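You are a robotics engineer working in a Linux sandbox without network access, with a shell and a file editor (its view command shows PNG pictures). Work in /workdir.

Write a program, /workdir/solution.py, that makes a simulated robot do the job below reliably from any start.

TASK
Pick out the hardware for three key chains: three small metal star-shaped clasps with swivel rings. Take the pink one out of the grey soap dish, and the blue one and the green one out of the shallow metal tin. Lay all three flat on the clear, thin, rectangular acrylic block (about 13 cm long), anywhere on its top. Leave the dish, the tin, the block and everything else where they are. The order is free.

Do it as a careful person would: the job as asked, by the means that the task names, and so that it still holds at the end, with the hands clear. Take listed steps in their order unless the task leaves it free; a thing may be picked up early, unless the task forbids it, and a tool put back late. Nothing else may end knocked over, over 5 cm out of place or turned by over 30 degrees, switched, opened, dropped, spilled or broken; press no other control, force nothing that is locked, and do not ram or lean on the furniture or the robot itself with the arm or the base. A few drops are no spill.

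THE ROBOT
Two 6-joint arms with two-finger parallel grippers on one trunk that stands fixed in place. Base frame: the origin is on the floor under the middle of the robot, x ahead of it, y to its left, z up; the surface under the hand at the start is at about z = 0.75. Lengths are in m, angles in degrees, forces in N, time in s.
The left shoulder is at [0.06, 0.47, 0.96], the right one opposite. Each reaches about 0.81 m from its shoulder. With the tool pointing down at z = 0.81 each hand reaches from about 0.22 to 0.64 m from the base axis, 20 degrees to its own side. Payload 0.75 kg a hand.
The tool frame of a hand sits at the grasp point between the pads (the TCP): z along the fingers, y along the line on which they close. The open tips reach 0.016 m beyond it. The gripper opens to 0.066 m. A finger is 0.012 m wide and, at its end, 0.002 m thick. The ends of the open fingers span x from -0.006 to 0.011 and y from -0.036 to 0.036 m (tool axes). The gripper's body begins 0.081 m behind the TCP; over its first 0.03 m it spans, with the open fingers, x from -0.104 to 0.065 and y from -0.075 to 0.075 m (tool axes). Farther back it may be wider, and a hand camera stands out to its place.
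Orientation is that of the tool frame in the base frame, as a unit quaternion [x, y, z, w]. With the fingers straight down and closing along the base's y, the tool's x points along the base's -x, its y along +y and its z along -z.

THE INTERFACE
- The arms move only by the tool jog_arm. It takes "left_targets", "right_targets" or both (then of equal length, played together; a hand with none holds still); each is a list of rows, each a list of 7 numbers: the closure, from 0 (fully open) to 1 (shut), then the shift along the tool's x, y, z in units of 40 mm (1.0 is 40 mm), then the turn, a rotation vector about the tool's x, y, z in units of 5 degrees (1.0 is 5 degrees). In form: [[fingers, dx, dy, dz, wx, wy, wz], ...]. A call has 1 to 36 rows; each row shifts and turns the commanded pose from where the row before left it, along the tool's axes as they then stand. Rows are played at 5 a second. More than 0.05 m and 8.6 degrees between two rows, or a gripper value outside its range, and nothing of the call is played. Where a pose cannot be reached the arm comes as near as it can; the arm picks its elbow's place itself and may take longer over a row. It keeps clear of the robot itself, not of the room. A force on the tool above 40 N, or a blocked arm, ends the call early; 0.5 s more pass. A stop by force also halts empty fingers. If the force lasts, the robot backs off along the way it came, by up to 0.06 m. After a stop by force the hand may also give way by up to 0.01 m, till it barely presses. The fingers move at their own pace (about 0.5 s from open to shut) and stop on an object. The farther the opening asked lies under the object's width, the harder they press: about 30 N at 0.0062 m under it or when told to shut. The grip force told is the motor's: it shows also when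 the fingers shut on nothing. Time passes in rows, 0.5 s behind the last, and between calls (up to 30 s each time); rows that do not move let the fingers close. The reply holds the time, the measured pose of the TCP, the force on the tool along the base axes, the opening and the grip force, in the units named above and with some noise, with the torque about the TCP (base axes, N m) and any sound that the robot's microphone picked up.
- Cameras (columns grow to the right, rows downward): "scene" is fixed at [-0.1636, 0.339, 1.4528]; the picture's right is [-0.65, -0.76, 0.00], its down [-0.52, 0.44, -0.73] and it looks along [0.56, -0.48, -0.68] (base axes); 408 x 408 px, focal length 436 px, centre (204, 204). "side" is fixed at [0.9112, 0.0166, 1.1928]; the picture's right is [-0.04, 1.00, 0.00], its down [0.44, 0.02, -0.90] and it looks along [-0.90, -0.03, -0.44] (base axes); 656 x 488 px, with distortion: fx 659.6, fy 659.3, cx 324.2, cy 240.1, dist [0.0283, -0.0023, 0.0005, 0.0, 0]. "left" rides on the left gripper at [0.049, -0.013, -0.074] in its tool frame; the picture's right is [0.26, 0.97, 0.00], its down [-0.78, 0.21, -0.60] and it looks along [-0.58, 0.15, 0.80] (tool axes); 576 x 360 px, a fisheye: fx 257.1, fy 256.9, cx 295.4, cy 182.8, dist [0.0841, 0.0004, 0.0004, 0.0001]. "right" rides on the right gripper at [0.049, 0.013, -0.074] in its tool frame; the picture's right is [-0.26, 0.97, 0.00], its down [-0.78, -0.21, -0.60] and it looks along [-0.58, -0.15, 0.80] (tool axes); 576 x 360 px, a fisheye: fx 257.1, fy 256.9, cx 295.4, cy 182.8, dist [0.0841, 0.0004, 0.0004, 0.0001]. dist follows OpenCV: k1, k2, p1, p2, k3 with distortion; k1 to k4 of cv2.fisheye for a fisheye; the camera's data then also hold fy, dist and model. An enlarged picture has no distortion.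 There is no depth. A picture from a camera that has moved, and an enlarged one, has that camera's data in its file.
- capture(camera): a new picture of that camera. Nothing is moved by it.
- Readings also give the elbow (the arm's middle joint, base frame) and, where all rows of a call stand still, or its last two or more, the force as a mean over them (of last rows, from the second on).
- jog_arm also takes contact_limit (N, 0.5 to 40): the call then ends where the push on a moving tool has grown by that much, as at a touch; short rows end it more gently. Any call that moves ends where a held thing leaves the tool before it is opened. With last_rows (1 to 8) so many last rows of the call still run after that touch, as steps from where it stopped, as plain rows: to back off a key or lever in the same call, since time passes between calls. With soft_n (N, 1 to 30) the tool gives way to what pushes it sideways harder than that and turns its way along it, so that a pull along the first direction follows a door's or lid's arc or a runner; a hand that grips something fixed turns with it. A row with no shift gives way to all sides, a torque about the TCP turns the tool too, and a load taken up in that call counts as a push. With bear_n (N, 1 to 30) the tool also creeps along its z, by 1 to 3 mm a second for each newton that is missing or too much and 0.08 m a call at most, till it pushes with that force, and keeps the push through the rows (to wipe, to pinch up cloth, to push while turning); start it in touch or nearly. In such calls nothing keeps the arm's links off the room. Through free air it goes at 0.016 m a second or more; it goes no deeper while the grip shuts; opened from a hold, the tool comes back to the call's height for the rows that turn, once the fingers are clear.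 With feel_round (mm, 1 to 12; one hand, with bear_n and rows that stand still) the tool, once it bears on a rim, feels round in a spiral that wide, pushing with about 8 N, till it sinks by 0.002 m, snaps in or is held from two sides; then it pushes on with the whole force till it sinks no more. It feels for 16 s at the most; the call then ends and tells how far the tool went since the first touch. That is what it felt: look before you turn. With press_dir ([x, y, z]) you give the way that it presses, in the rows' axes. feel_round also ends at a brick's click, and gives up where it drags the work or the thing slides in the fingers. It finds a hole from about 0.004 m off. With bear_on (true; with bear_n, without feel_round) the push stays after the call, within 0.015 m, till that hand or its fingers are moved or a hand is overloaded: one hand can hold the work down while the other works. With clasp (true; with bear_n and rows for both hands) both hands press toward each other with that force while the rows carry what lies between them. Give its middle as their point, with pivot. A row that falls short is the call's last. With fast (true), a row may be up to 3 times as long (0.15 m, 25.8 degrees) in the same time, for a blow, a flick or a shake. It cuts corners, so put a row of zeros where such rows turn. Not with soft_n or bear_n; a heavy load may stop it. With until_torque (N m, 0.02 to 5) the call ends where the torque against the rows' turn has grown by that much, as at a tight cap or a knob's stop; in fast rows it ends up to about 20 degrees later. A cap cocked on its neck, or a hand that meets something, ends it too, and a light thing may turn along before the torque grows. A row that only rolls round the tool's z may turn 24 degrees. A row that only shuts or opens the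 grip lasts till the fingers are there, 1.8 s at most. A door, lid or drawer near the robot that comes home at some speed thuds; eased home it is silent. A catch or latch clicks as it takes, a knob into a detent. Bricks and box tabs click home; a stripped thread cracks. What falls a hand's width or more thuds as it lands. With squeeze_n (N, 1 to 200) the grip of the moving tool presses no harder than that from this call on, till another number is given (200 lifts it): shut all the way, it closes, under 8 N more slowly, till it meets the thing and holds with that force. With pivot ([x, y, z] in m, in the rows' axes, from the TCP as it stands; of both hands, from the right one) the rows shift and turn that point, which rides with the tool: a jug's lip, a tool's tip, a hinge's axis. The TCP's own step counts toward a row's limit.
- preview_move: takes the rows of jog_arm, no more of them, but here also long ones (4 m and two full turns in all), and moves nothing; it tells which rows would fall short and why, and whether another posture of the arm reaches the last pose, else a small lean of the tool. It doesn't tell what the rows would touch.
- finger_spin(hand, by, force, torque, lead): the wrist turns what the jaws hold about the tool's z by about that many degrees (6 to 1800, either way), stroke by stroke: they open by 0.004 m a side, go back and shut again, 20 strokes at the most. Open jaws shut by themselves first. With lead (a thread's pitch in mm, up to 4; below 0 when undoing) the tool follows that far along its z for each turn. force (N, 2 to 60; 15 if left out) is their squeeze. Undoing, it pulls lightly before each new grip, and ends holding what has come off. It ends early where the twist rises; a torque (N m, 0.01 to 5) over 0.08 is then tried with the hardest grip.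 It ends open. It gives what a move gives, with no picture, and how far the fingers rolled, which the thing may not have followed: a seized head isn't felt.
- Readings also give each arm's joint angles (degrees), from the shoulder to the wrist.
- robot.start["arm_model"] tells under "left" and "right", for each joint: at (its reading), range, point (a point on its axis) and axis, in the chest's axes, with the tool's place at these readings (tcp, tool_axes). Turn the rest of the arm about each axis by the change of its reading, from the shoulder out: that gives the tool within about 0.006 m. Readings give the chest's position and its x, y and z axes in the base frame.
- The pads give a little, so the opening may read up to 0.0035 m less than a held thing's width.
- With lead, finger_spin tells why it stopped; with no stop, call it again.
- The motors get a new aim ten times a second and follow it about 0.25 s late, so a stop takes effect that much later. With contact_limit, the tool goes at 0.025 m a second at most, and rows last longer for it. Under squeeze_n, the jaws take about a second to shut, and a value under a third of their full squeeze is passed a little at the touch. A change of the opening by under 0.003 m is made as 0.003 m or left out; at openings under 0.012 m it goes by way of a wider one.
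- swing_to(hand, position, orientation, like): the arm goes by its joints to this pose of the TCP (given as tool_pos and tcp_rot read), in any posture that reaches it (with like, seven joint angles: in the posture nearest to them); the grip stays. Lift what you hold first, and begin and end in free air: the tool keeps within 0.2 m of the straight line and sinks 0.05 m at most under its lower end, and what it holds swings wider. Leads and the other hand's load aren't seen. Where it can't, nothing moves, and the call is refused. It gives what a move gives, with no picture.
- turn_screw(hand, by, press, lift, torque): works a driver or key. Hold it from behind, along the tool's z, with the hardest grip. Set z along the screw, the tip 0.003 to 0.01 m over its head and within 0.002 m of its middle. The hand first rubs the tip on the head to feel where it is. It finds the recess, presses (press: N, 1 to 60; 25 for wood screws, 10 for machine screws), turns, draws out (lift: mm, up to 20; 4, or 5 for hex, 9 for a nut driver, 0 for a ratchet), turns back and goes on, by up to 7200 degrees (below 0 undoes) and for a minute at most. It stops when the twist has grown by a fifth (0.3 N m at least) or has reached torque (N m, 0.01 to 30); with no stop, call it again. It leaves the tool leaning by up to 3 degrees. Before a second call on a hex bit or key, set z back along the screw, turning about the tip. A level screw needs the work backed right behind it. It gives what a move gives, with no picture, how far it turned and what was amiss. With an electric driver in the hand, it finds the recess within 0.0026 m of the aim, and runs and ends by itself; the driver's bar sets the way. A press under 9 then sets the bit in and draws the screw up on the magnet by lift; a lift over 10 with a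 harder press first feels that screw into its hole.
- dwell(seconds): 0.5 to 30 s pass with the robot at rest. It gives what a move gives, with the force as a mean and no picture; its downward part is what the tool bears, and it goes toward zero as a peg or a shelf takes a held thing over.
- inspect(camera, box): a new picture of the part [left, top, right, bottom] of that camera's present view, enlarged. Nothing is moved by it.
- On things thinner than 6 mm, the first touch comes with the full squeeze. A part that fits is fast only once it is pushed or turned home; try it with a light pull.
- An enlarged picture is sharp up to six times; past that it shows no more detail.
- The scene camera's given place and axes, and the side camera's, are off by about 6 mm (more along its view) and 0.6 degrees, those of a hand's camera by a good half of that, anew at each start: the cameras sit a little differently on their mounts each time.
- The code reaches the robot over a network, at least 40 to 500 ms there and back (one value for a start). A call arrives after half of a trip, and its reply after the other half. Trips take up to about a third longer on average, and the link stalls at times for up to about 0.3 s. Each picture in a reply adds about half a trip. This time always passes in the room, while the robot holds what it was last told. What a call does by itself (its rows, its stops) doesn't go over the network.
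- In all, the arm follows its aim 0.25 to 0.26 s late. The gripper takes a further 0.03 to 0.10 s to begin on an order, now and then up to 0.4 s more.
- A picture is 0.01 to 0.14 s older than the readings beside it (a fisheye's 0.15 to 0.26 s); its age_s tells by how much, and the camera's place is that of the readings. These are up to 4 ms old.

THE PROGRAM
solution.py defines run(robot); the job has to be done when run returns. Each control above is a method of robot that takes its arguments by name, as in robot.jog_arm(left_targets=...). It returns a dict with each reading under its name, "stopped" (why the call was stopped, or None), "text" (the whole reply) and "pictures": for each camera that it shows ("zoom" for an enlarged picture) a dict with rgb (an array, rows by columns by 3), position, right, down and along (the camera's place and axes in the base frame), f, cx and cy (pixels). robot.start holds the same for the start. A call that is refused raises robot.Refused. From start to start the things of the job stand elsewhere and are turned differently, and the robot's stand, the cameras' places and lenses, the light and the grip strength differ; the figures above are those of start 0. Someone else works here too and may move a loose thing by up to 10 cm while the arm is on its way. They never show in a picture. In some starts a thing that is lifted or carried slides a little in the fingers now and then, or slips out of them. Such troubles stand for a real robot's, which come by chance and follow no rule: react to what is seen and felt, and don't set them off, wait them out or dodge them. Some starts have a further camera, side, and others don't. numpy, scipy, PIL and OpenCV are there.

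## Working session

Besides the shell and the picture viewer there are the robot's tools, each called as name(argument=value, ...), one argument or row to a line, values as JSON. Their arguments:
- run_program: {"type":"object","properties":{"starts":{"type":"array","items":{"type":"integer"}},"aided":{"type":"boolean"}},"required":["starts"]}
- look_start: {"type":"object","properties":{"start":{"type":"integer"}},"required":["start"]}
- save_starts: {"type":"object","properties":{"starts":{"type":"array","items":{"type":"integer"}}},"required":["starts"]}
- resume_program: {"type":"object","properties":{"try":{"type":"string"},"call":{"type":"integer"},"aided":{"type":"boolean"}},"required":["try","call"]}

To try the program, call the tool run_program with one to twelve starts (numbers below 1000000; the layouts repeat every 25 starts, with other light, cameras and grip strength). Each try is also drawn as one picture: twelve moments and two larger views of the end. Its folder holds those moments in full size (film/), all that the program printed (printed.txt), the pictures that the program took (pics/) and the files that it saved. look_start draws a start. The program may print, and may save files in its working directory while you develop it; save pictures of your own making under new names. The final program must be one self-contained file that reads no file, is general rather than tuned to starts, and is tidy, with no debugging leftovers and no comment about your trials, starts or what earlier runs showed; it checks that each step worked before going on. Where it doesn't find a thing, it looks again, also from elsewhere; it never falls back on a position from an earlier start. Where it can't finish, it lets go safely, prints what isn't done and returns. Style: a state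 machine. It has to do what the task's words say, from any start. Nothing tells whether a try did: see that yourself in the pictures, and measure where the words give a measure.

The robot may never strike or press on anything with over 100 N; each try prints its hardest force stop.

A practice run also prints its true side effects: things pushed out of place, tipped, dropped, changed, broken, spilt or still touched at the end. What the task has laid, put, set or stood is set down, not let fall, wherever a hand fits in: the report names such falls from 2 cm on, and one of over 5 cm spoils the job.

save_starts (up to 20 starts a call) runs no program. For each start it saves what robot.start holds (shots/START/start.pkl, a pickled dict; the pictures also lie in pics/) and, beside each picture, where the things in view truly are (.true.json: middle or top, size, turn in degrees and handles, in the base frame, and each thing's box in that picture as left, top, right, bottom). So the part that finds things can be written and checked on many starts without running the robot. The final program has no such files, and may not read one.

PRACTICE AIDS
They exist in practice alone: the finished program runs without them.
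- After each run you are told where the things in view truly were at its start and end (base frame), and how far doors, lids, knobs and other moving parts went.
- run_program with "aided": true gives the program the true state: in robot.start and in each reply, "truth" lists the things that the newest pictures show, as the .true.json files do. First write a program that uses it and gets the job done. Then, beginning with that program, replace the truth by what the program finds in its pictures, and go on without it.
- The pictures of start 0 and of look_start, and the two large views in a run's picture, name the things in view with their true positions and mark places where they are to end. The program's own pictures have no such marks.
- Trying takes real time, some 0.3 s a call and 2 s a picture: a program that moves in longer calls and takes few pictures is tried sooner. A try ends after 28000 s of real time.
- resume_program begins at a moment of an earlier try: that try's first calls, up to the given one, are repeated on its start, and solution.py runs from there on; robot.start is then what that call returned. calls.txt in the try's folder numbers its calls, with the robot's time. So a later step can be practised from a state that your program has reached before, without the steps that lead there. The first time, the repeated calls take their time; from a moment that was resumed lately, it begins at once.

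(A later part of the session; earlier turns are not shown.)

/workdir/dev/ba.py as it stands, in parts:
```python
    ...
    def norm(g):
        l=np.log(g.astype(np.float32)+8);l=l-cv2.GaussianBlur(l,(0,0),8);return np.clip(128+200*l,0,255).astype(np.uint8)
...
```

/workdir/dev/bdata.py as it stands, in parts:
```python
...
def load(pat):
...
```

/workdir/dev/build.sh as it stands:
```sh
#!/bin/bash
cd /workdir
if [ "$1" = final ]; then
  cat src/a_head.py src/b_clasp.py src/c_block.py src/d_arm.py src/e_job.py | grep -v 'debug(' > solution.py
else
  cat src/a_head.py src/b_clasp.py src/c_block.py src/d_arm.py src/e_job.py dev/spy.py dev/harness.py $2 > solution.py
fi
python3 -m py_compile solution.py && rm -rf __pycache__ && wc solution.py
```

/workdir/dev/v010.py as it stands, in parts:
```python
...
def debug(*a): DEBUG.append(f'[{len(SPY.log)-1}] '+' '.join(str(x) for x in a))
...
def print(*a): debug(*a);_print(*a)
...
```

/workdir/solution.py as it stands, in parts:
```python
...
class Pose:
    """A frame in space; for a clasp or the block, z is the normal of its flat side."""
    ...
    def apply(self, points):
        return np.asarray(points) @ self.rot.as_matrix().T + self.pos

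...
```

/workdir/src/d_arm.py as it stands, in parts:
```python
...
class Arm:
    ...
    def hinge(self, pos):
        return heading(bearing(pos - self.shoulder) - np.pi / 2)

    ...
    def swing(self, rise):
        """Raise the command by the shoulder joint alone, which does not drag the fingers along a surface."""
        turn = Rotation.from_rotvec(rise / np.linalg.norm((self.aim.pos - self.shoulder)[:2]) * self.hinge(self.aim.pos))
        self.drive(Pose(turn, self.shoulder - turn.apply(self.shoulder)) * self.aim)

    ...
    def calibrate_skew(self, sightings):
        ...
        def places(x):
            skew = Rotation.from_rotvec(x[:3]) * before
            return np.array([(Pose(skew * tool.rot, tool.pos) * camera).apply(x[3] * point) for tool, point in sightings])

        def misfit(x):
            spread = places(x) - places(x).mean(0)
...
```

```bash
cd /workdir; cat dev/spy.py dev/harness.py dev/rim.py dev/slip.py dev/trace.py dev/summ.py dev/show.py
```

```text
# ================= development harness
import pickle
class Spy:
    def __init__(s, robot):
        s.r = robot; s.start = robot.start; s.Refused = robot.Refused; s.log = [('start', {}, robot.start)]; s.truth = robot.start.get('truth')
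    def __getattr__(s, name):
        def call(**kw):
            r = getattr(s.r, name)(**kw); s.log.append((name, kw, r))
            if r.get('truth'): s.truth = r['truth']
            return r
        return call
    def note(s, tag, **kw): s.log.append(('note', dict(kw, tag=tag), {}))
    def save(s): pickle.dump(s.log, open('log.pkl', 'wb'))
def mm(v): return np.round(np.array(v) * 1000, 1)
def dg(r): return np.round(r.as_rotvec() / DEG, 1)
DEBUG=[]
def debug(*a): DEBUG.append(f'[{len(SPY.log)-1}] '+' '.join(str(x) for x in a))
_print=print
def print(*a): debug(*a);_print(*a)
def run(robot):
    global SPY
    SPY=robot=Spy(robot)
    try: Job(robot).run()
    finally: robot.save();open('debug.txt','w').write('\n'.join(DEBUG)+'\n')

# drops each clasp on its container's rim or on the block's edge; fakes a moved block otherwise
COUNT=dict(blue=1,green=2,pink=2)
_Job=Job
class Job(_Job):
    def __init__(s,robot):
        super().__init__(robot);s.todo=dict(COUNT);s.rng=np.random.default_rng(int(abs(robot.start['left_tool_pos'][0])*1e4)+SEED);s.fake=dict.fromkeys(COUNT,True);s.home={}
    def box(s,name):
        for n,kw,r in SPY.log[::-1]:
            for t in r.get('truth') or []:
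                if t['name']==name and 'centre' in t: return lying(t['centre'],t['yaw']*DEG),np.array(t['size'][:2])/2
    def lift(s):
        nxt=super().lift();arm=s.arm
        box,half=s.box('soap dish' if s.colour=='pink' else 'small baking tin')
        begin=arm.ends.pos
        inside=lambda p:np.all(np.abs(box.inv().apply(p)[:2])<half)
        if s.todo[s.colour]<=0 or not inside(begin):
            if s.fake[s.colour]:
                s.fake[s.colour]=False
                y=np.clip(s.block.pos[1]+s.rng.choice([-1,1])*s.rng.uniform(.025,.08),s.home.setdefault('y',s.box('small baking tin')[0].pos[1])-.27,s.home['y']-.17)
                d=np.array([s.rng.uniform(-.005,.03),y-s.block.pos[1],0]);a=s.rng.uniform(-25,25)
                s.block=lying(s.block.pos+d,s.block.yaw+a*DEG);debug('faked',mm(d),round(a),round(s.block.yaw/DEG))
            return nxt
        s.todo[s.colour]-=1;s.tries[s.colour]=0
        spot,turn=plan_place(arm,s.shape,s.held,s.block,s.laid);goal=s.block.apply(spot);L=np.linalg.norm(goal-begin)
        share=next(t for t in np.linspace(0,1,200) if not inside(begin+t*(goal-begin)))+s.rng.uniform(-.012,.006)/L
        pos=begin+share*(goal-begin)
        w=np.interp(share,[0,1],[arm.wrist_angle(tool_yaw(arm.tool.rot),begin),arm.wrist_angle(s.block.yaw+turn,goal)])
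        s.convey(pos,bearing(pos-arm.shoulder)+w)
        s.clasps[s.colour],s.held=arm.ends*s.held,None
        arm.grip(arm.width+0.01)
        debug('dropped',s.colour,round(share,2),[(t['centre'],t['tilt']) for t in SPY.truth if t['name']=='star key clasp' and np.linalg.norm(np.subtract(t['centre'],pos)[:2])<.03])
        return s.choose
SEED=0

COUNT=dict(blue=2,green=3,pink=3)
_Job=Job
class Job(_Job):
    def __init__(s,robot):
        super().__init__(robot);s.todo=dict(COUNT);s.rng=np.random.default_rng(int(abs(robot.start['left_tool_pos'][0])*1e4)+SEED)
    def lift(s):
        nxt=super().lift()
        if s.todo[s.colour]<=0: return nxt
        s.todo[s.colour]-=1;s.tries[s.colour]=0;arm=s.arm
        spot,turn=plan_place(arm,s.shape,s.held,s.block,s.laid)
        share=s.rng.uniform(0.15,0.6) if s.todo[s.colour] else s.rng.uniform(0.6,1)
        begin=arm.ends.pos;goal=s.block.apply(spot);pos=begin+share*(goal-begin)
        w=np.interp(share,[0,1],[arm.wrist_angle(tool_yaw(arm.tool.rot),begin),arm.wrist_angle(s.block.yaw+turn,goal)])
        s.convey(pos,bearing(pos-arm.shoulder)+w)
        s.clasps[s.colour],s.held=arm.ends*s.held,None
        arm.grip(arm.width+0.01)
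        debug('dropped',s.colour,round(share,2),[(t['centre'],t['tilt']) for t in SPY.truth if t['name']=='star key clasp' and np.linalg.norm(np.subtract(t['centre'],pos)[:2])<.03])
        return s.choose
SEED=0
import pickle,sys,numpy as np
L=pickle.load(open(sys.argv[1]+'/log.pkl','rb'));lo=int(sys.argv[2]) if len(sys.argv)>2 else 0;hi=int(sys.argv[3]) if len(sys.argv)>3 else 9999
seen={}
for i,(n,kw,r) in enumerate(L):
    ch=[]
    for t in r.get('truth',[]) or []:
        if t['name'] in('star key clasp','small baking tin','soap dish','acrylic block','paper rinse cup'):
            v=(tuple(t.get('centre',t.get('top'))),t.get('yaw'),t.get('tilt'))
            if v not in seen.setdefault(t['name'],set()): seen[t['name']].add(v);ch.append(f"{t['name'].split()[-1]}{v}")
    if not lo<=i<=hi: continue
    if n=='jog_arm':
        h='left' if 'left_targets' in kw else 'right';rows=np.array(kw[h+'_targets'])
        if len(sys.argv)>2: print(i,h[0],len(rows),np.round(rows[:,1:4].sum(0)*40,1),np.round(np.array(r[h+'_tool_pos'])*1000,1),r[h+'_wrist_force'],r[h+'_width'],r['stopped'] or '',*ch)
        elif ch: print(i,n,*ch)
    elif ch or len(sys.argv)>2: print(i,n,kw.get('camera',kw.get('tag','')),*ch)
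import pickle,sys,glob,re,numpy as np
for d in sorted(sum((glob.glob(a) for a in sys.argv[1:]),[])):
    L=pickle.load(open(d+'/log.pkl','rb'))
    first={};last={};zmax=0;fmax=0
    for n,kw,r in L:
        for t in r.get('truth') or []:
            if t['name']=='star key clasp': zmax=max(zmax,t['centre'][2])
            elif t['name'] in('small baking tin','soap dish','acrylic block') and 'centre' in t:
                first.setdefault(t['name'],t);last[t['name']]=t
        if n=='jog_arm':
            h='left' if 'left_targets' in kw else 'right';fmax=max(fmax,np.linalg.norm(r[h+'_wrist_force']))
    D=open(d+'/debug.txt').read()
    sh=' '.join(f"{k.split()[-1]} {np.linalg.norm(np.subtract(first[k]['centre'],last[k]['centre']))*1000:.0f}/{last[k]['yaw']-first[k]['yaw']:.0f}" for k in sorted(first))
    held=re.findall(r'grip (\w+) skew.*\n.*held (\S+) (\S+) \[ *(\S+) .*\] (\S+)\n',D)
    laid=re.findall(r'laid (\w+) .* edge (\S+) clear (\S+)',D)[-3:]
    print(d[5:],len(L),'zmax',zmax,'F',round(fmax),sh,'|',' '.join(f"{c[0]}:{float(w)*1000:.1f},{x},{a}" for c,w,l,x,a in held),'|',' '.join(f"{c[0]}:{e}/{cl[:4]}" for c,e,cl in laid))
    for l in D.splitlines():
        if 'clasp:' in l or 'Not on' in l: print('     ',l[:150])
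import pickle,sys,numpy as np,cv2
def sheet(ims,cols,w,out='dev/a.png'):
    T=[]
    for im,lab in ims:
        s=w/max(im.shape[:2]);t=np.zeros((w,w,3),np.uint8);r=cv2.resize(im,None,fx=s,fy=s,interpolation=cv2.INTER_AREA if s<1 else cv2.INTER_CUBIC)[:w,:w];t[:r.shape[0],:r.shape[1]]=r[...,::-1]
        cv2.putText(t,str(lab),(3,14),0,.5,(0,255,255));T.append(t)
    T+=[np.zeros_like(T[0])]*(-len(T)%cols)
    cv2.imwrite(out,np.vstack([np.hstack(T[i:i+cols]) for i in range(0,len(T),cols)]))
if __name__=='__main__':
    L=pickle.load(open(sys.argv[1]+'/log.pkl','rb'))
    P=[i for i,(n,kw,r) in enumerate(L) if n in('inspect','capture')]
    idx=[int(a) for a in sys.argv[4:]] or P
    sheet([(list(L[i][2]['pictures'].values())[0]['rgb'],i) for i in idx],int(sys.argv[2]),int(sys.argv[3]))
    print(P)
```

```bash
cd /workdir; python3 dev/trace.py runs/023_start130 146 162; python3 dev/show.py runs/023_start130 4 400 147 151 160 177 186 200 209 238 >/dev/null
```

```text
146 l 1 [ 0.3 -0.7  1.5] [317.4 245.8 770.3] [-4.4, 3.7, 14.6] 0.0358  clasp((0.321, 0.245, 0.756), -90.0, 0) tin((0.32, 0.219, 0.757), -90.0, 0)
147 inspect left
148 l 5 [0. 0. 0.] [317.7 245.4 770.4] [-9.4, 6.9, 13.5] 0.0252  clasp((0.321, 0.246, 0.756), -96.0, 0) tin((0.325, 0.217, 0.757), -90.0, 0)
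149 l 5 [0. 0. 0.] [317.9 245.3 770.5] [-7.6, 5.4, 12.9] 0.0252  clasp((0.321, 0.245, 0.756), -96.0, 0)
150 l 2 [ -4.4  11.3 -24.3] [322.7 241.6 778.9] [3.8, -4.4, -8.2] 0.025  clasp((0.326, 0.241, 0.765), -96.0, 2)
151 inspect left
152 l 1 [  0.    0.6 -19.1] [321.5 242.8 796.6] [-2.8, 1.2, -9.3] 0.025  clasp((0.325, 0.243, 0.783), -96.0, 1)
153 l 2 [0. 0. 0.] [321.7 242.8 797.5] [-0.8, -0.7, -9.9] 0.025 
154 l 1 [-10.1   2.2  -0.4] [325.2 231.1 806.8] [-8.2, 8.3, 1.1] 0.025  clasp((0.328, 0.231, 0.793), -97.0, 1)
155 l 1 [-16.1  -5.9   8.6] [313.7 217.7 800.2] [-0.5, -1.9, 0.4] 0.0 stopped in row 1 (left hand): the held thing left the tool; the commanded pose is now the measured one clasp((0.327, 0.219, 0.756), -136.0, 178)
156 l 5 [0. 0. 0.] [314.  218.  800.2] [-0.3, -1.1, -1.0] 0.006 
157 l 5 [0. 0. 0.] [314.  218.  800.2] [0.3, -0.4, 0.9] 0.006 
158 l 8 [   5.    -5.1 -185.7] [313.3 218.1 976.6] [0.7, 0.3, -7.8] 0.006 
159 l 17 [ 8.6 -6.9  0.4] [302.2 222.1 981.6] [10.7, -10.0, 2.3] 0.066 
160 inspect left
161 l 12 [  85.8 -210.    -6.5] [241.7   5.3 987.5] [-7.5, 21.4, -6.5] 0.066 
162 inspect leftTraceback (most recent call last):
  File "/workdir/dev/show.py", line 13, in <module>
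    sheet([(list(L[i][2]['pictures'].values())[0]['rgb'],i) for i in idx],int(sys.argv[2]),int(sys.argv[3]))
            ~~~~~~~~~~~~~~~~~~~~~~~~~~~~~~~~~~^^^
IndexError: list index out of range
```

View /workdir/dev/a.png

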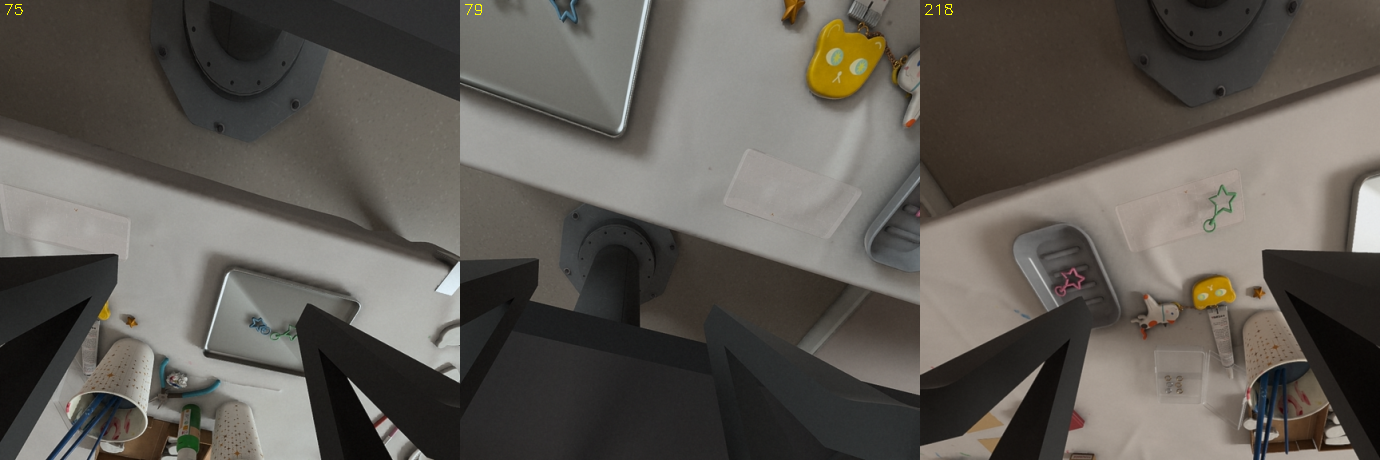

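```bash
cd /workdir; cat > dev/slipstat.py <<'E'
import pickle,glob,numpy as np,os,sys
tot=0;sl=0
for d in sorted(glob.glob('runs/*')):
    if not os.path.exists(d+'/log.pkl') or not os.path.exists(d+'/debug.txt'): continue
    if d[5:8]<sys.argv[1]: continue
    L=pickle.load(open(d+'/log.pkl','rb'));tot+=1
    D=open(d+'/debug.txt').read()
    prev=[]
    for i,(n,kw,r) in enumerate(L):
        T=[t for t in r.get('truth') or [] if t['name']=='star key clasp']
        if r.get('stopped') and 'left the tool' in r['stopped']:
            h='left' if 'left_targets' in kw else 'right';p=np.array(r[h+'_tool_pos'])
            near=lambda T:[(t['centre'],t['tilt']) for t in T if np.linalg.norm(np.subtract(t['centre'],p)[:2])<.05]
            print(d[5:],i,'tool',np.round(p,3),'w',r[h+'_width'],'before',near(prev),'after',near(T))
        if T: prev=T
print(tot)
E
python3 dev/slipstat.py 007; ls runs | cut -c1-3 | uniq -c | tr '\n' ' '
```

```text
010_start7 244 tool [ 0.294 -0.165  0.802] w 0.0 before [([0.293, -0.164, 0.77], 2)] after [([0.288, -0.189, 0.761], 14)]
011_start4 219 tool [ 0.294 -0.105  0.803] w 0.0 before [([0.306, -0.138, 0.791], 0)] after [([0.304, -0.135, 0.752], 0)]
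012_start27 114 tool [0.344 0.137 0.799] w 0.0 before [([0.353, 0.148, 0.783], 1)] after [([0.343, 0.139, 0.756], 0)]
012_start6 194 tool [ 0.344 -0.213  0.787] w 0.0051 before [([0.34, -0.22, 0.761], 4)] after [([0.335, -0.226, 0.761], 1)]
013_start30 217 tool [0.312 0.24  0.785] w 0.0 before [([0.301, 0.229, 0.762], 30), ([0.315, 0.249, 0.756], 1)] after [([0.295, 0.222, 0.766], 90), ([0.319, 0.246, 0.756], 0)]
020_start104 496 tool [ 0.333 -0.141  0.818] w 0.0044 before [([0.343, -0.158, 0.816], 1)] after [([0.332, -0.129, 0.752], 0)]
020_start133 290 tool [ 0.331 -0.019  0.773] w 0.0175 before [([0.327, -0.021, 0.761], 179)] after [([0.327, -0.031, 0.761], 178)]
020_start133 478 tool [0.279 0.003 0.984] w 0.0016 before [] after []
023_start130 34 tool [ 0.248 -0.01   0.802] w 0.028 before [] after []
023_start130 155 tool [0.314 0.218 0.8  ] w 0.0 before [([0.328, 0.231, 0.793], 1)] after [([0.327, 0.219, 0.756], 178)]
023_start82 245 tool [0.313 0.053 0.802] w 0.0 before [([0.31, 0.057, 0.789], 1), ([0.277, 0.059, 0.761], 0)] after [([0.306, 0.061, 0.761], 0), ([0.277, 0.059, 0.761], 0)]
44
      1 002       1 003       2 004       3 005       2 006       1 007       2 008       5 009       5 010       6 011       4 012       3 013       2 014       4 015       8 019       4 020       3 021       2 022       3 023 
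```

```bash
cd /workdir; cp solution.py /tmp/dev_far.py; dev/build.sh final; awk 'length>120{print FILENAME": "FNR": "length}' solution.py; python3 -m pyflakes solution.py 2>&1 | head
```

```text
 1105  6148 51494 solution.py
solution.py: 589: 121
solution.py: 665: 122
python3.13: No module named pyflakes
```

```bash
cd /workdir; python3 - <<'E'
p='src/d_arm.py';s=open(p).read()
s=s.replace('''        turn = Rotation.from_rotvec(rise / np.linalg.norm((self.aim.pos - self.shoulder)[:2]) * self.hinge(self.aim.pos))
''','''        lever = np.linalg.norm((self.aim.pos - self.shoulder)[:2])
        turn = Rotation.from_rotvec(rise / lever * self.hinge(self.aim.pos))
''')
s=s.replace('''            return np.array([(Pose(skew * tool.rot, tool.pos) * camera).apply(x[3] * point) for tool, point in sightings])
''','''            return np.array([(Pose(skew * tool.rot, tool.pos) * camera).apply(x[3] * point)
                             for tool, point in sightings])
''')
open(p,'w').write(s)
E
dev/build.sh final; awk 'length>120{print FILENAME": "FNR": "length}' solution.py; rm -rf /tmp/src_024; cp -r src /tmp/src_024; grep -n "debug\|mm(\|SPY" solution.py
```

```text
 1107  6151 51545 solution.py
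```

run_program(
  starts=[200,201,202,203,204,205,206,207],
)

```text
start 200: the program ran to its end; ended at 497 s after 348 calls; force stops 0; side effects: none; picture: runs/024_start200/film.png
truly, at the start (base frame, m): star key clasp middle [0.338, -0.219, 0.761], turned -95.0 degrees; acrylic block top [0.301, -0.06, 0.759], turned -87.0 degrees; star key clasp middle [0.371, 0.146, 0.756], turned -90.0 degrees; star key clasp middle [0.37, 0.196, 0.756], turned -90.0 degrees; thick paintbrush middle [0.481, -0.033, 0.845], turned 124.0 degrees; clay cat charm middle [0.41, -0.14, 0.757], turned -90.0 degrees; pink clasp gate middle [0.33, -0.226, 0.762], turned to -0.0 degrees (shut 0.0, open 28.0); soap dish middle [0.34, -0.22, 0.762], turned 0.0 degrees; pink swivel ring middle [0.348, -0.242, 0.761], turned to 2.8 degrees (shut 0.0, open 360.0); yellow swivel ring middle [0.405, -0.117, 0.752], turned to -0.0 degrees (shut -100.0, open 100.0); medium paintbrush middle [0.487, -0.018, 0.832], turned 127.0 degrees; bear key charm middle [0.396, -0.067, 0.754], turned -90.0 degrees; case snap tab middle [0.52, -0.052, 0.817], turned to -0.0 degrees (shut 0.0, open 25.0); thin paintbrush middle [0.485, -0.007, 0.826], turned 154.0 degrees; paper rinse cup middle [0.469, -0.009, 0.806], turned -90.0 degrees; acrylic block middle [0.301, -0.06, 0.754], turned -87.0 degrees
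truly, at the end (base frame, m): star key clasp middle [0.311, -0.081, 0.761], turned -171.0 degrees; acrylic block top [0.302, -0.057, 0.759], turned -86.0 degrees; star key clasp middle [0.295, -0.057, 0.761], turned -143.0 degrees; star key clasp middle [0.294, -0.013, 0.761], turned -75.0 degrees; unpainted bear middle [0.321, 0.41, 0.754], turned -75.0 degrees; unpainted bear middle [0.301, 0.48, 0.754], turned -110.0 degrees; unpainted heart middle [0.384, 0.45, 0.754], turned -80.0 degrees; unpainted heart middle [0.399, 0.515, 0.754], turned -125.0 degrees; soap dish middle [0.342, -0.215, 0.762], turned 0.0 degrees; acrylic clay roller middle [0.36, 0.593, 0.762], turned -87.0 degrees; silicone clay shaper middle [0.51, 0.455, 0.753], turned 7.0 degrees; small baking tin middle [0.364, 0.167, 0.757], turned -90.0 degrees; varnish brush middle [0.54, 0.41, 0.754], turned -10.0 degrees; ink pad lid middle [0.568, -0.39, 0.763], turned to -0.0 degrees (shut 0.0, open 170.0); clay cat charm middle [0.41, -0.14, 0.757], turned -90.0 degrees; ink pad middle [0.57, -0.39, 0.755], turned -82.0 degrees
truly, parts that move: pink clasp gate turns from 0 (shut) to 28 (open) degrees: -0 at the start, -0 to 28 on the way, -0 at the end; pink swivel ring turns from 0 (shut) to 360 (open) degrees: 2.8 at the start, 2.8 to 2.8 on the way, 2.8 at the end; yellow swivel ring turns from -100 (shut) to 100 (open) degrees: -0 at the start, -0 to -0 on the way, -0 at the end; case snap tab turns from 0 (shut) to 25 (open) degrees: -0 at the start, -0 to -0 on the way, -0 at the end; green clasp gate turns from 0 (shut) to 28 (open) degrees: -0 at the start, -0 to -0 on the way, -0 at the end; green swivel ring turns from 0 (shut) to 360 (open) degrees: 0 at the start, 0 to 0 on the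 way, 0 at the end; blue clasp gate turns from 0 (shut) to 28 (open) degrees: -0 at the start, -0 to 3 on the way, -0 at the end; blue swivel ring turns from 0 (shut) to 360 (open) degrees: -0 at the start, -0.4 to -0 on the way, -0.4 at the end
search, blue clasp: the clasp is not where it was
check, pink clasp: the block was not found
All three clasps lie on the block.

start 201: the program ran to its end; ended at 324 s after 237 calls; force stops 0; side effects: none; picture: runs/024_start201/film.png
truly, at the start (base frame, m): star key clasp middle [0.338, -0.219, 0.761], turned -95.0 degrees; acrylic block top [0.303, -0.031, 0.759], turned -47.0 degrees; star key clasp middle [0.371, 0.146, 0.756], turned -90.0 degrees; star key clasp middle [0.37, 0.196, 0.756], turned -90.0 degrees; thick paintbrush middle [0.481, -0.033, 0.845], turned 124.0 degrees; medium paintbrush middle [0.487, -0.018, 0.832], turned 127.0 degrees; green clasp gate middle [0.363, 0.187, 0.756], turned to -0.0 degrees (shut 0.0, open 28.0); blue swivel ring middle [0.377, 0.158, 0.756], turned to -0.0 degrees (shut 0.0, open 360.0); green swivel ring middle [0.383, 0.173, 0.756], turned to 0.0 degrees (shut 0.0, open 360.0); small baking tin middle [0.37, 0.17, 0.757], turned -90.0 degrees; thin paintbrush middle [0.485, -0.007, 0.826], turned 154.0 degrees; pink clasp gate middle [0.33, -0.226, 0.762], turned to -0.0 degrees (shut 0.0, open 28.0); clay cat charm middle [0.41, -0.14, 0.757], turned -90.0 degrees; soap dish middle [0.34, -0.22, 0.762], turned 0.0 degrees; yellow swivel ring middle [0.405, -0.117, 0.752], turned to -0.0 degrees (shut -100.0, open 100.0); bear key charm middle [0.396, -0.067, 0.754], turned -90.0 degrees
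truly, at the end (base frame, m): star key clasp middle [0.32, -0.059, 0.761], turned -27.0 degrees; acrylic block top [0.299, -0.033, 0.759], turned -46.0 degrees; star key clasp middle [0.301, -0.037, 0.761], turned -107.0 degrees; star key clasp middle [0.275, -0.001, 0.761], turned -117.0 degrees; unpainted bear middle [0.321, 0.41, 0.754], turned -75.0 degrees; unpainted bear middle [0.301, 0.48, 0.754], turned -110.0 degrees; unpainted heart middle [0.384, 0.45, 0.754], turned -80.0 degrees; soap dish middle [0.338, -0.219, 0.762], turned 0.0 degrees; unpainted heart middle [0.399, 0.515, 0.754], turned -125.0 degrees; acrylic clay roller middle [0.36, 0.593, 0.762], turned -87.0 degrees; small baking tin middle [0.37, 0.17, 0.757], turned -90.0 degrees; varnish brush middle [0.54, 0.41, 0.754], turned -10.0 degrees; clay cat charm middle [0.41, -0.14, 0.757], turned -90.0 degrees; ink pad lid middle [0.568, -0.39, 0.763], turned to -0.0 degrees (shut 0.0, open 170.0); charm clasp middle [0.407, -0.137, 0.752], turned to 0.0 degrees (shut 0.0, open 360.0); ink pad middle [0.57, -0.39, 0.755], turned -82.0 degrees
truly, parts that move: green clasp gate turns from 0 (shut) to 28 (open) degrees: -0 at the start, -0 to -0 on the way, -0 at the end; blue swivel ring turns from 0 (shut) to 360 (open) degrees: -0 at the start, -0.2 to -0 on the way, -0.2 at the end; green swivel ring turns from 0 (shut) to 360 (open) degrees: 0 at the start, 0 to 0 on the way, 0 at the end; pink clasp gate turns from 0 (shut) to 28 (open) degrees: -0 at the start, -0 to -0 on the way, -0 at the end; yellow swivel ring turns from -100 (shut) to 100 (open) degrees: -0 at the start, -0 to -0 on the way, -0 at the end; pink swivel ring turns from 0 (shut) to 360 (open) degrees: 2.8 at the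 start, 2.8 to 2.9 on the way, 2.9 at the end; blue clasp gate turns from 0 (shut) to 28 (open) degrees: -0 at the start, -0 to 2.9 on the way, -0 at the end; pliers handle turns from 0 (shut) to 34 (open) degrees: -0 at the start, -0 to -0 on the way, -0 at the end
search, blue clasp: the clasp is not where it was
All three clasps lie on the block.

start 202: the program ran to its end; ended at 380 s after 258 calls; force stops 0; side effects: none; picture: runs/024_start202/film.png
truly, at the start (base frame, m): star key clasp middle [0.338, -0.219, 0.761], turned -95.0 degrees; acrylic block top [0.295, -0.004, 0.759], turned 11.0 degrees; star key clasp middle [0.371, 0.146, 0.756], turned -90.0 degrees; star key clasp middle [0.37, 0.196, 0.756], turned -90.0 degrees; thick paintbrush middle [0.481, -0.033, 0.845], turned 124.0 degrees; green swivel ring middle [0.383, 0.173, 0.756], turned to 0.0 degrees (shut 0.0, open 360.0); small baking tin middle [0.37, 0.17, 0.757], turned -90.0 degrees; blue swivel ring middle [0.377, 0.158, 0.756], turned to -0.0 degrees (shut 0.0, open 360.0); medium paintbrush middle [0.487, -0.017, 0.832], turned 127.0 degrees; paper cup middle [0.552, 0.168, 0.806], turned -90.0 degrees; thin paintbrush middle [0.485, -0.006, 0.826], turned 154.0 degrees; bottle cap middle [0.562, 0.096, 0.841], turned -43.0 degrees; paper rinse cup middle [0.469, -0.008, 0.806], turned -90.0 degrees; bear key charm middle [0.396, -0.067, 0.754], turned -90.0 degrees; clay cat charm middle [0.41, -0.14, 0.757], turned -90.0 degrees; case snap tab middle [0.52, -0.052, 0.817], turned to -0.0 degrees (shut 0.0, open 25.0)
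truly, at the end (base frame, m): star key clasp middle [0.324, -0.005, 0.761], turned 46.0 degrees; acrylic block top [0.297, -0.001, 0.759], turned 11.0 degrees; star key clasp middle [0.3, 0.005, 0.761], turned 135.0 degrees; star key clasp middle [0.271, -0.004, 0.761], turned 180.0 degrees; unpainted bear middle [0.321, 0.41, 0.754], turned -75.0 degrees; unpainted bear middle [0.301, 0.48, 0.754], turned -110.0 degrees; unpainted heart middle [0.384, 0.45, 0.754], turned -80.0 degrees; soap dish middle [0.34, -0.219, 0.762], turned 0.0 degrees; unpainted heart middle [0.399, 0.516, 0.754], turned -125.0 degrees; acrylic clay roller middle [0.36, 0.593, 0.762], turned -87.0 degrees; silicone clay shaper middle [0.51, 0.455, 0.753], turned 7.0 degrees; small baking tin middle [0.372, 0.168, 0.757], turned -91.0 degrees; varnish brush middle [0.54, 0.41, 0.754], turned -10.0 degrees; clay cat charm middle [0.41, -0.14, 0.757], turned -90.0 degrees; ink pad lid middle [0.568, -0.39, 0.763], turned to -0.0 degrees (shut 0.0, open 170.0); charm clasp middle [0.407, -0.137, 0.752], turned to 0.0 degrees (shut 0.0, open 360.0)
truly, parts that move: green swivel ring turns from 0 (shut) to 360 (open) degrees: 0 at the start, 0 to 0 on the way, 0 at the end; blue swivel ring turns from 0 (shut) to 360 (open) degrees: -0 at the start, -0 to -0 on the way, 0 at the end; case snap tab turns from 0 (shut) to 25 (open) degrees: -0 at the start, -0 to -0 on the way, -0 at the end; yellow swivel ring turns from -100 (shut) to 100 (open) degrees: -0 at the start, -0 to -0 on the way, -0 at the end; pink swivel ring turns from 0 (shut) to 360 (open) degrees: 2.8 at the start, 2.8 to 2.9 on the way, 2.9 at the end; pink clasp gate turns from 0 (shut) to 28 (open) degrees: -0 at the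 start, -0 to -0 on the way, -0 at the end; green clasp gate turns from 0 (shut) to 28 (open) degrees: -0 at the start, -0 to -0 on the way, -0 at the end; blue clasp gate turns from 0 (shut) to 28 (open) degrees: -0 at the start, -0 to -0 on the way, -0 at the end
carry, pink clasp: the right arm was stopped: stopped in row 3 (right hand): the held thing left the tool; the commanded pose is now the measured one
All three clasps lie on the block.

start 203: the program ran to its end; ended at 660 s after 528 calls; force stops 0; side effects: none; picture: runs/024_start203/film.png
truly, at the start (base frame, m): star key clasp middle [0.338, -0.219, 0.761], turned -95.0 degrees; acrylic block top [0.29, -0.023, 0.759], turned 56.0 degrees; star key clasp middle [0.371, 0.146, 0.756], turned -90.0 degrees; star key clasp middle [0.37, 0.196, 0.756], turned -90.0 degrees; thick paintbrush middle [0.481, -0.033, 0.845], turned 124.0 degrees; green clasp gate middle [0.363, 0.187, 0.756], turned to -0.0 degrees (shut 0.0, open 28.0); green swivel ring middle [0.383, 0.173, 0.756], turned to 0.0 degrees (shut 0.0, open 360.0); soap dish middle [0.34, -0.22, 0.762], turned 0.0 degrees; blue swivel ring middle [0.377, 0.158, 0.756], turned to -0.0 degrees (shut 0.0, open 360.0); clay cat charm middle [0.41, -0.14, 0.757], turned -90.0 degrees; blue clasp gate middle [0.365, 0.151, 0.756], turned to -0.0 degrees (shut 0.0, open 28.0); small baking tin middle [0.37, 0.17, 0.757], turned -90.0 degrees; pink swivel ring middle [0.348, -0.242, 0.761], turned to 2.8 degrees (shut 0.0, open 360.0); yellow swivel ring middle [0.405, -0.117, 0.752], turned to -0.0 degrees (shut -100.0, open 100.0); medium paintbrush middle [0.487, -0.017, 0.832], turned 127.0 degrees; bear key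 charm middle [0.396, -0.067, 0.754], turned -90.0 degrees
truly, at the end (base frame, m): star key clasp middle [0.265, -0.041, 0.761], turned -29.0 degrees; acrylic block top [0.293, -0.013, 0.759], turned 56.0 degrees; star key clasp middle [0.289, -0.013, 0.761], turned 168.0 degrees; star key clasp middle [0.313, 0.005, 0.761], turned 59.0 degrees; unpainted bear middle [0.321, 0.41, 0.754], turned -75.0 degrees; unpainted bear middle [0.301, 0.48, 0.754], turned -110.0 degrees; unpainted heart middle [0.384, 0.45, 0.754], turned -80.0 degrees; soap dish middle [0.343, -0.218, 0.762], turned -1.0 degrees; unpainted heart middle [0.399, 0.516, 0.754], turned -125.0 degrees; acrylic clay roller middle [0.36, 0.593, 0.762], turned -87.0 degrees; small baking tin middle [0.366, 0.171, 0.757], turned -90.0 degrees; silicone clay shaper middle [0.51, 0.455, 0.753], turned 7.0 degrees; varnish brush middle [0.54, 0.41, 0.754], turned -10.0 degrees; clay cat charm middle [0.41, -0.14, 0.757], turned -90.0 degrees; ink pad lid middle [0.568, -0.39, 0.763], turned to -0.0 degrees (shut 0.0, open 170.0); charm clasp middle [0.407, -0.137, 0.752], turned to 0.0 degrees (shut 0.0, open 360.0)
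truly, parts that move: green clasp gate turns from 0 (shut) to 28 (open) degrees: -0 at the start, -0 to -0 on the way, -0 at the end; green swivel ring turns from 0 (shut) to 360 (open) degrees: 0 at the start, 0 to 0.5 on the way, 0.5 at the end; blue swivel ring turns from 0 (shut) to 360 (open) degrees: -0 at the start, -0 to 0.2 on the way, 0.2 at the end; blue clasp gate turns from 0 (shut) to 28 (open) degrees: -0 at the start, -0 to 3.1 on the way, -0 at the end; pink swivel ring turns from 0 (shut) to 360 (open) degrees: 2.8 at the start, -4.3 to 4.4 on the way, -4.3 at the end; yellow swivel ring turns from -100 (shut) to 100 (open) degrees: -0 at the start, -0 to -0 on the way, -0 at the end; pink clasp gate turns from 0 (shut) to 28 (open) degrees: -0 at the start, -0 to -0 on the way, -0 at the end; pliers handle turns from 0 (shut) to 34 (open) degrees: -0 at the start, -0 to -0 on the way, -0 at the end
seat, green clasp: the clasp is not where it was
carry, pink clasp: the right arm was stopped: stopped in row 5 (right hand): the held thing left the tool; the commanded pose is now the measured one
grip, pink clasp: the fingers did not close on the clasp alone
seat, pink clasp: something keeps the fingers from coming down
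seat, pink clasp: something keeps the fingers from coming down
seat, pink clasp: something keeps the fingers from coming down
seat, pink clasp: something keeps the fingers from coming down
lift, pink clasp: the right arm was stopped: stopped in row 2 (right hand): the held thing left the tool; the commanded pose is now the measured one
seat, pink clasp: something keeps the fingers from coming down
seat, pink clasp: something keeps the fingers from coming down
All three clasps lie on the block.

start 204: the program ran to its end; ended at 266 s after 212 calls; force stops 0; side effects: none; picture: runs/024_start204/film.png
truly, at the start (base frame, m): star key clasp middle [0.338, -0.219, 0.761], turned -95.0 degrees; acrylic block top [0.296, -0.032, 0.759], turned 54.0 degrees; star key clasp middle [0.371, 0.146, 0.756], turned -90.0 degrees; star key clasp middle [0.37, 0.196, 0.756], turned -90.0 degrees; thick paintbrush middle [0.481, -0.033, 0.845], turned 124.0 degrees; pink clasp gate middle [0.33, -0.226, 0.762], turned to -0.0 degrees (shut 0.0, open 28.0); soap dish middle [0.34, -0.22, 0.762], turned 0.0 degrees; clay cat charm middle [0.41, -0.14, 0.757], turned -90.0 degrees; medium paintbrush middle [0.487, -0.018, 0.832], turned 127.0 degrees; pink swivel ring middle [0.348, -0.242, 0.761], turned to 2.8 degrees (shut 0.0, open 360.0); yellow swivel ring middle [0.405, -0.117, 0.752], turned to -0.0 degrees (shut -100.0, open 100.0); blue swivel ring middle [0.377, 0.158, 0.756], turned to -0.0 degrees (shut 0.0, open 360.0); green clasp gate middle [0.363, 0.187, 0.756], turned to -0.0 degrees (shut 0.0, open 28.0); green swivel ring middle [0.383, 0.173, 0.756], turned to 0.0 degrees (shut 0.0, open 360.0); small baking tin middle [0.37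, 0.17, 0.757], turned -90.0 degrees; bear key charm middle [0.396, -0.067, 0.754], turned -90.0 degrees
truly, at the end (base frame, m): star key clasp middle [0.268, -0.056, 0.761], turned -10.0 degrees; acrylic block top [0.296, -0.022, 0.759], turned 54.0 degrees; star key clasp middle [0.291, -0.019, 0.761], turned -178.0 degrees; star key clasp middle [0.319, 0.015, 0.761], turned -115.0 degrees; unpainted bear middle [0.321, 0.41, 0.754], turned -75.0 degrees; unpainted bear middle [0.301, 0.48, 0.754], turned -110.0 degrees; unpainted heart middle [0.384, 0.45, 0.754], turned -80.0 degrees; soap dish middle [0.34, -0.219, 0.762], turned 0.0 degrees; unpainted heart middle [0.399, 0.515, 0.754], turned -125.0 degrees; acrylic clay roller middle [0.36, 0.593, 0.762], turned -87.0 degrees; small baking tin middle [0.363, 0.172, 0.757], turned -90.0 degrees; varnish brush middle [0.54, 0.41, 0.754], turned -10.0 degrees; clay cat charm middle [0.41, -0.14, 0.757], turned -90.0 degrees; ink pad lid middle [0.568, -0.39, 0.763], turned to -0.0 degrees (shut 0.0, open 170.0); ink pad middle [0.57, -0.39, 0.755], turned -82.0 degrees; yellow swivel ring middle [0.405, -0.117, 0.752], turned to -0.0 degrees (shut -100.0, open 100.0)
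truly, parts that move: pink clasp gate turns from 0 (shut) to 28 (open) degrees: -0 at the start, -0 to -0 on the way, -0 at the end; pink swivel ring turns from 0 (shut) to 360 (open) degrees: 2.8 at the start, 2.8 to 2.8 on the way, 2.8 at the end; yellow swivel ring turns from -100 (shut) to 100 (open) degrees: -0 at the start, -0 to -0 on the way, -0 at the end; blue swivel ring turns from 0 (shut) to 360 (open) degrees: -0 at the start, -0 to -0 on the way, -0 at the end; green clasp gate turns from 0 (shut) to 28 (open) degrees: -0 at the start, -0 to -0 on the way, -0 at the end; green swivel ring turns from 0 (shut) to 360 (open) degrees: 0 at the start, 0 to 0 on the way, -0 at the end; blue clasp gate turns from 0 (shut) to 28 (open) degrees: -0 at the start, -0 to 3 on the way, -0 at the end; pliers handle turns from 0 (shut) to 34 (open) degrees: -0 at the start, -0 to -0 on the way, -0 at the end
All three clasps lie on the block.

start 205: the program ran to its end; ended at 429 s after 265 calls; force stops 0; side effects: none; picture: runs/024_start205/film.png
truly, at the start (base frame, m): star key clasp middle [0.288, -0.169, 0.761], turned -95.0 degrees; acrylic block top [0.238, -0.034, 0.759], turned 92.0 degrees; star key clasp middle [0.321, 0.196, 0.756], turned -90.0 degrees; star key clasp middle [0.32, 0.246, 0.756], turned -90.0 degrees; paper cup middle [0.502, 0.218, 0.806], turned -90.0 degrees; thick paintbrush middle [0.431, 0.017, 0.845], turned 124.0 degrees; medium paintbrush middle [0.437, 0.032, 0.832], turned 127.0 degrees; bottle cap middle [0.512, 0.146, 0.841], turned -43.0 degrees; thin paintbrush middle [0.435, 0.043, 0.826], turned 154.0 degrees; varnish brush middle [0.49, 0.46, 0.754], turned -10.0 degrees; case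 snap tab middle [0.47, -0.002, 0.817], turned to -0.0 degrees (shut 0.0, open 25.0); paper rinse cup middle [0.419, 0.041, 0.806], turned -90.0 degrees; clay cat charm middle [0.36, -0.09, 0.757], turned -90.0 degrees; paint bottle middle [0.512, 0.146, 0.796], turned -43.0 degrees; box flap middle [0.62, 0.207, 0.777], turned to -0.0 degrees (shut 178.0, open 0.0); bear key charm middle [0.346, -0.017, 0.754], turned -90.0 degrees
truly, at the end (base frame, m): star key clasp middle [0.236, -0.065, 0.761], turned -70.0 degrees; acrylic block top [0.243, -0.033, 0.759], turned 92.0 degrees; star key clasp middle [0.238, -0.032, 0.761], turned -136.0 degrees; star key clasp middle [0.246, 0.001, 0.761], turned 106.0 degrees; unpainted bear middle [0.271, 0.46, 0.754], turned -75.0 degrees; unpainted heart middle [0.334, 0.5, 0.754], turned -80.0 degrees; unpainted bear middle [0.251, 0.53, 0.754], turned -110.0 degrees; small baking tin middle [0.327, 0.215, 0.757], turned -90.0 degrees; unpainted heart middle [0.349, 0.566, 0.754], turned -125.0 degrees; soap dish middle [0.289, -0.168, 0.762], turned 0.0 degrees; ink pad lid middle [0.518, -0.34, 0.763], turned to -0.0 degrees (shut 0.0, open 170.0); silicone clay shaper middle [0.46, 0.505, 0.753], turned 7.0 degrees; varnish brush middle [0.49, 0.46, 0.754], turned -10.0 degrees; ink pad middle [0.52, -0.34, 0.755], turned -82.0 degrees; paper cup middle [0.502, 0.218, 0.806], turned -90.0 degrees; kraft backing card middle [0.5, -0.49, 0.75], turned -85.0 degrees
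truly, parts that move: case snap tab turns from 0 (shut) to 25 (open) degrees: -0 at the start, -0 to -0 on the way, -0 at the end; box flap turns from 178 (shut) to 0 (open) degrees: -0 at the start, -0 to -0 on the way, -0 at the end; case lid turns from 0 (shut) to 136 (open) degrees: 136.2 at the start, 136.2 to 136.2 on the way, 136.2 at the end; green clasp gate turns from 0 (shut) to 28 (open) degrees: -0 at the start, -0 to -0 on the way, -0 at the end; green swivel ring turns from 0 (shut) to 360 (open) degrees: 0 at the start, 0 to 0 on the way, 0 at the end; blue swivel ring turns from 0 (shut) to 360 (open) degrees: -0 at the start, -0 to -0 on the way, -0 at the end; blue clasp gate turns from 0 (shut) to 28 (open) degrees: -0 at the start, -0 to 3.8 on the way, -0 at the end; pink swivel ring turns from 0 (shut) to 360 (open) degrees: 2.8 at the start, 2.8 to 2.8 on the way, 2.8 at the end
carry, green clasp: the left arm was stopped: stopped in row 2 (left hand): the held thing left the tool; the commanded pose is now the measured one
All three clasps lie on the block.

start 206: the program ran to its end; ended at 328 s after 222 calls; force stops 0; side effects: none; picture: runs/024_start206/film.png
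truly, at the start (base frame, m): star key clasp middle [0.338, -0.219, 0.761], turned -95.0 degrees; acrylic block top [0.298, -0.006, 0.759], turned 79.0 degrees; star key clasp middle [0.371, 0.146, 0.756], turned -90.0 degrees; star key clasp middle [0.37, 0.196, 0.756], turned -90.0 degrees; thick paintbrush middle [0.481, -0.033, 0.845], turned 124.0 degrees; medium paintbrush middle [0.487, -0.017, 0.832], turned 127.0 degrees; clay cat charm middle [0.41, -0.14, 0.757], turned -90.0 degrees; green swivel ring middle [0.383, 0.173, 0.756], turned to 0.0 degrees (shut 0.0, open 360.0); blue swivel ring middle [0.377, 0.158, 0.756], turned to -0.0 degrees (shut 0.0, open 360.0); blue clasp gate middle [0.365, 0.151, 0.756], turned to -0.0 degrees (shut 0.0, open 28.0); green clasp gate middle [0.363, 0.187, 0.756], turned to -0.0 degrees (shut 0.0, open 28.0); small baking tin middle [0.37, 0.17, 0.757], turned -90.0 degrees; yellow swivel ring middle [0.405, -0.117, 0.752], turned to -0.0 degrees (shut -100.0, open 100.0); thin paintbrush middle [0.485, -0.006, 0.826], turned 154.0 degrees; bear key charm middle [0.396, -0.067, 0.754], turned -90.0 degrees; paper rinse cup middle [0.469, -0.008, 0.806], turned -90.0 degrees
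truly, at the end (base frame, m): star key clasp middle [0.283, -0.033, 0.761], turned -79.0 degrees; acrylic block top [0.296, 0.002, 0.759], turned 79.0 degrees; star key clasp middle [0.291, -0.005, 0.761], turned -174.0 degrees; star key clasp middle [0.307, 0.034, 0.761], turned -110.0 degrees; unpainted bear middle [0.321, 0.41, 0.754], turned -75.0 degrees; unpainted bear middle [0.301, 0.48, 0.754], turned -110.0 degrees; unpainted heart middle [0.384, 0.45, 0.754], turned -80.0 degrees; unpainted heart middle [0.399, 0.516, 0.754], turned -125.0 degrees; soap dish middle [0.341, -0.215, 0.762], turned 0.0 degrees; acrylic clay roller middle [0.36, 0.593, 0.762], turned -87.0 degrees; silicone clay shaper middle [0.51, 0.455, 0.753], turned 7.0 degrees; small baking tin middle [0.367, 0.171, 0.757], turned -90.0 degrees; varnish brush middle [0.54, 0.41, 0.754], turned -10.0 degrees; ink pad lid middle [0.568, -0.39, 0.763], turned to -0.0 degrees (shut 0.0, open 170.0); clay cat charm middle [0.41, -0.14, 0.757], turned -90.0 degrees; ink pad middle [0.57, -0.39, 0.755], turned -82.0 degrees
truly, parts that move: green swivel ring turns from 0 (shut) to 360 (open) degrees: 0 at the start, 0 to 0 on the way, -0 at the end; blue swivel ring turns from 0 (shut) to 360 (open) degrees: -0 at the start, -0 to -0 on the way, 0 at the end; blue clasp gate turns from 0 (shut) to 28 (open) degrees: -0 at the start, -0 to 3.6 on the way, -0 at the end; green clasp gate turns from 0 (shut) to 28 (open) degrees: -0 at the start, -0 to -0 on the way, -0 at the end; yellow swivel ring turns from -100 (shut) to 100 (open) degrees: -0 at the start, -0 to -0 on the way, -0 at the end; pink clasp gate turns from 0 (shut) to 28 (open) degrees: -0 at the start, -0 to -0 on the way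, -0 at the end; pink swivel ring turns from 0 (shut) to 360 (open) degrees: 2.8 at the start, -0.4 to 3.4 on the way, -0.4 at the end; case lid turns from 0 (shut) to 136 (open) degrees: 136.2 at the start, 136.2 to 136.2 on the way, 136.2 at the end
All three clasps lie on the block.

start 207: the program ran to its end; ended at 292 s after 239 calls; force stops 0; side effects: none; picture: runs/024_start207/film.png
truly, at the start (base frame, m): star key clasp middle [0.288, -0.169, 0.761], turned -95.0 degrees; acrylic block top [0.257, -0.009, 0.759], turned -72.0 degrees; star key clasp middle [0.321, 0.196, 0.756], turned -90.0 degrees; star key clasp middle [0.32, 0.246, 0.756], turned -90.0 degrees; thick paintbrush middle [0.431, 0.017, 0.845], turned 124.0 degrees; medium paintbrush middle [0.437, 0.032, 0.832], turned 127.0 degrees; case snap tab middle [0.47, -0.002, 0.817], turned to -0.0 degrees (shut 0.0, open 25.0); thin paintbrush middle [0.435, 0.043, 0.826], turned 154.0 degrees; case lid middle [0.483, -0.026, 0.786], turned to 136.2 degrees (shut 0.0, open 136.0); clay cat charm middle [0.36, -0.09, 0.757], turned -90.0 degrees; paper rinse cup middle [0.419, 0.041, 0.806], turned -90.0 degrees; yellow swivel ring middle [0.355, -0.067, 0.752], turned to -0.0 degrees (shut -100.0, open 100.0); findings case middle [0.466, -0.089, 0.758], turned -15.0 degrees; glue tube middle [0.425, -0.016, 0.756], turned -90.0 degrees; jump ring middle [0.473, -0.109, 0.752], turned -30.0 degrees; jump ring middle [0.478, -0.092, 0.752], turned -90.0 degrees
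truly, at the end (base frame, m): star key clasp middle [0.265, -0.041, 0.761], turned -56.0 degrees; acrylic block top [0.258, -0.008, 0.759], turned -73.0 degrees; star key clasp middle [0.251, -0.013, 0.761], turned -140.0 degrees; star key clasp middle [0.249, 0.028, 0.761], turned -139.0 degrees; unpainted bear middle [0.271, 0.46, 0.754], turned -75.0 degrees; unpainted heart middle [0.334, 0.5, 0.754], turned -80.0 degrees; unpainted bear middle [0.251, 0.53, 0.754], turned -110.0 degrees; small baking tin middle [0.326, 0.217, 0.757], turned -90.0 degrees; unpainted heart middle [0.349, 0.566, 0.754], turned -125.0 degrees; soap dish middle [0.291, -0.169, 0.762], turned -1.0 degrees; silicone clay shaper middle [0.46, 0.505, 0.753], turned 7.0 degrees; varnish brush middle [0.49, 0.46, 0.754], turned -10.0 degrees; ink pad lid middle [0.518, -0.34, 0.763], turned to -0.0 degrees (shut 0.0, open 170.0); ink pad middle [0.52, -0.34, 0.755], turned -82.0 degrees; paper cup middle [0.502, 0.218, 0.806], turned -90.0 degrees; kraft backing card middle [0.5, -0.49, 0.75], turned -85.0 degrees
truly, parts that move: case snap tab turns from 0 (shut) to 25 (open) degrees: -0 at the start, -0 to -0 on the way, -0 at the end; case lid turns from 0 (shut) to 136 (open) degrees: 136.2 at the start, 136.2 to 136.2 on the way, 136.2 at the end; yellow swivel ring turns from -100 (shut) to 100 (open) degrees: -0 at the start, -0 to -0 on the way, -0 at the end; green clasp gate turns from 0 (shut) to 28 (open) degrees: -0 at the start, -0 to -0 on the way, -0 at the end; green swivel ring turns from 0 (shut) to 360 (open) degrees: 0 at the start, -0.1 to 0 on the way, -0.1 at the end; blue swivel ring turns from 0 (shut) to 360 (open) degrees: -0 at the start, -0 to -0 on the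 way, 0 at the end; blue clasp gate turns from 0 (shut) to 28 (open) degrees: -0 at the start, -0 to -0 on the way, -0 at the end; pink swivel ring turns from 0 (shut) to 360 (open) degrees: 2.8 at the start, 2.8 to 2.8 on the way, 2.8 at the end
All three clasps lie on the block.
```

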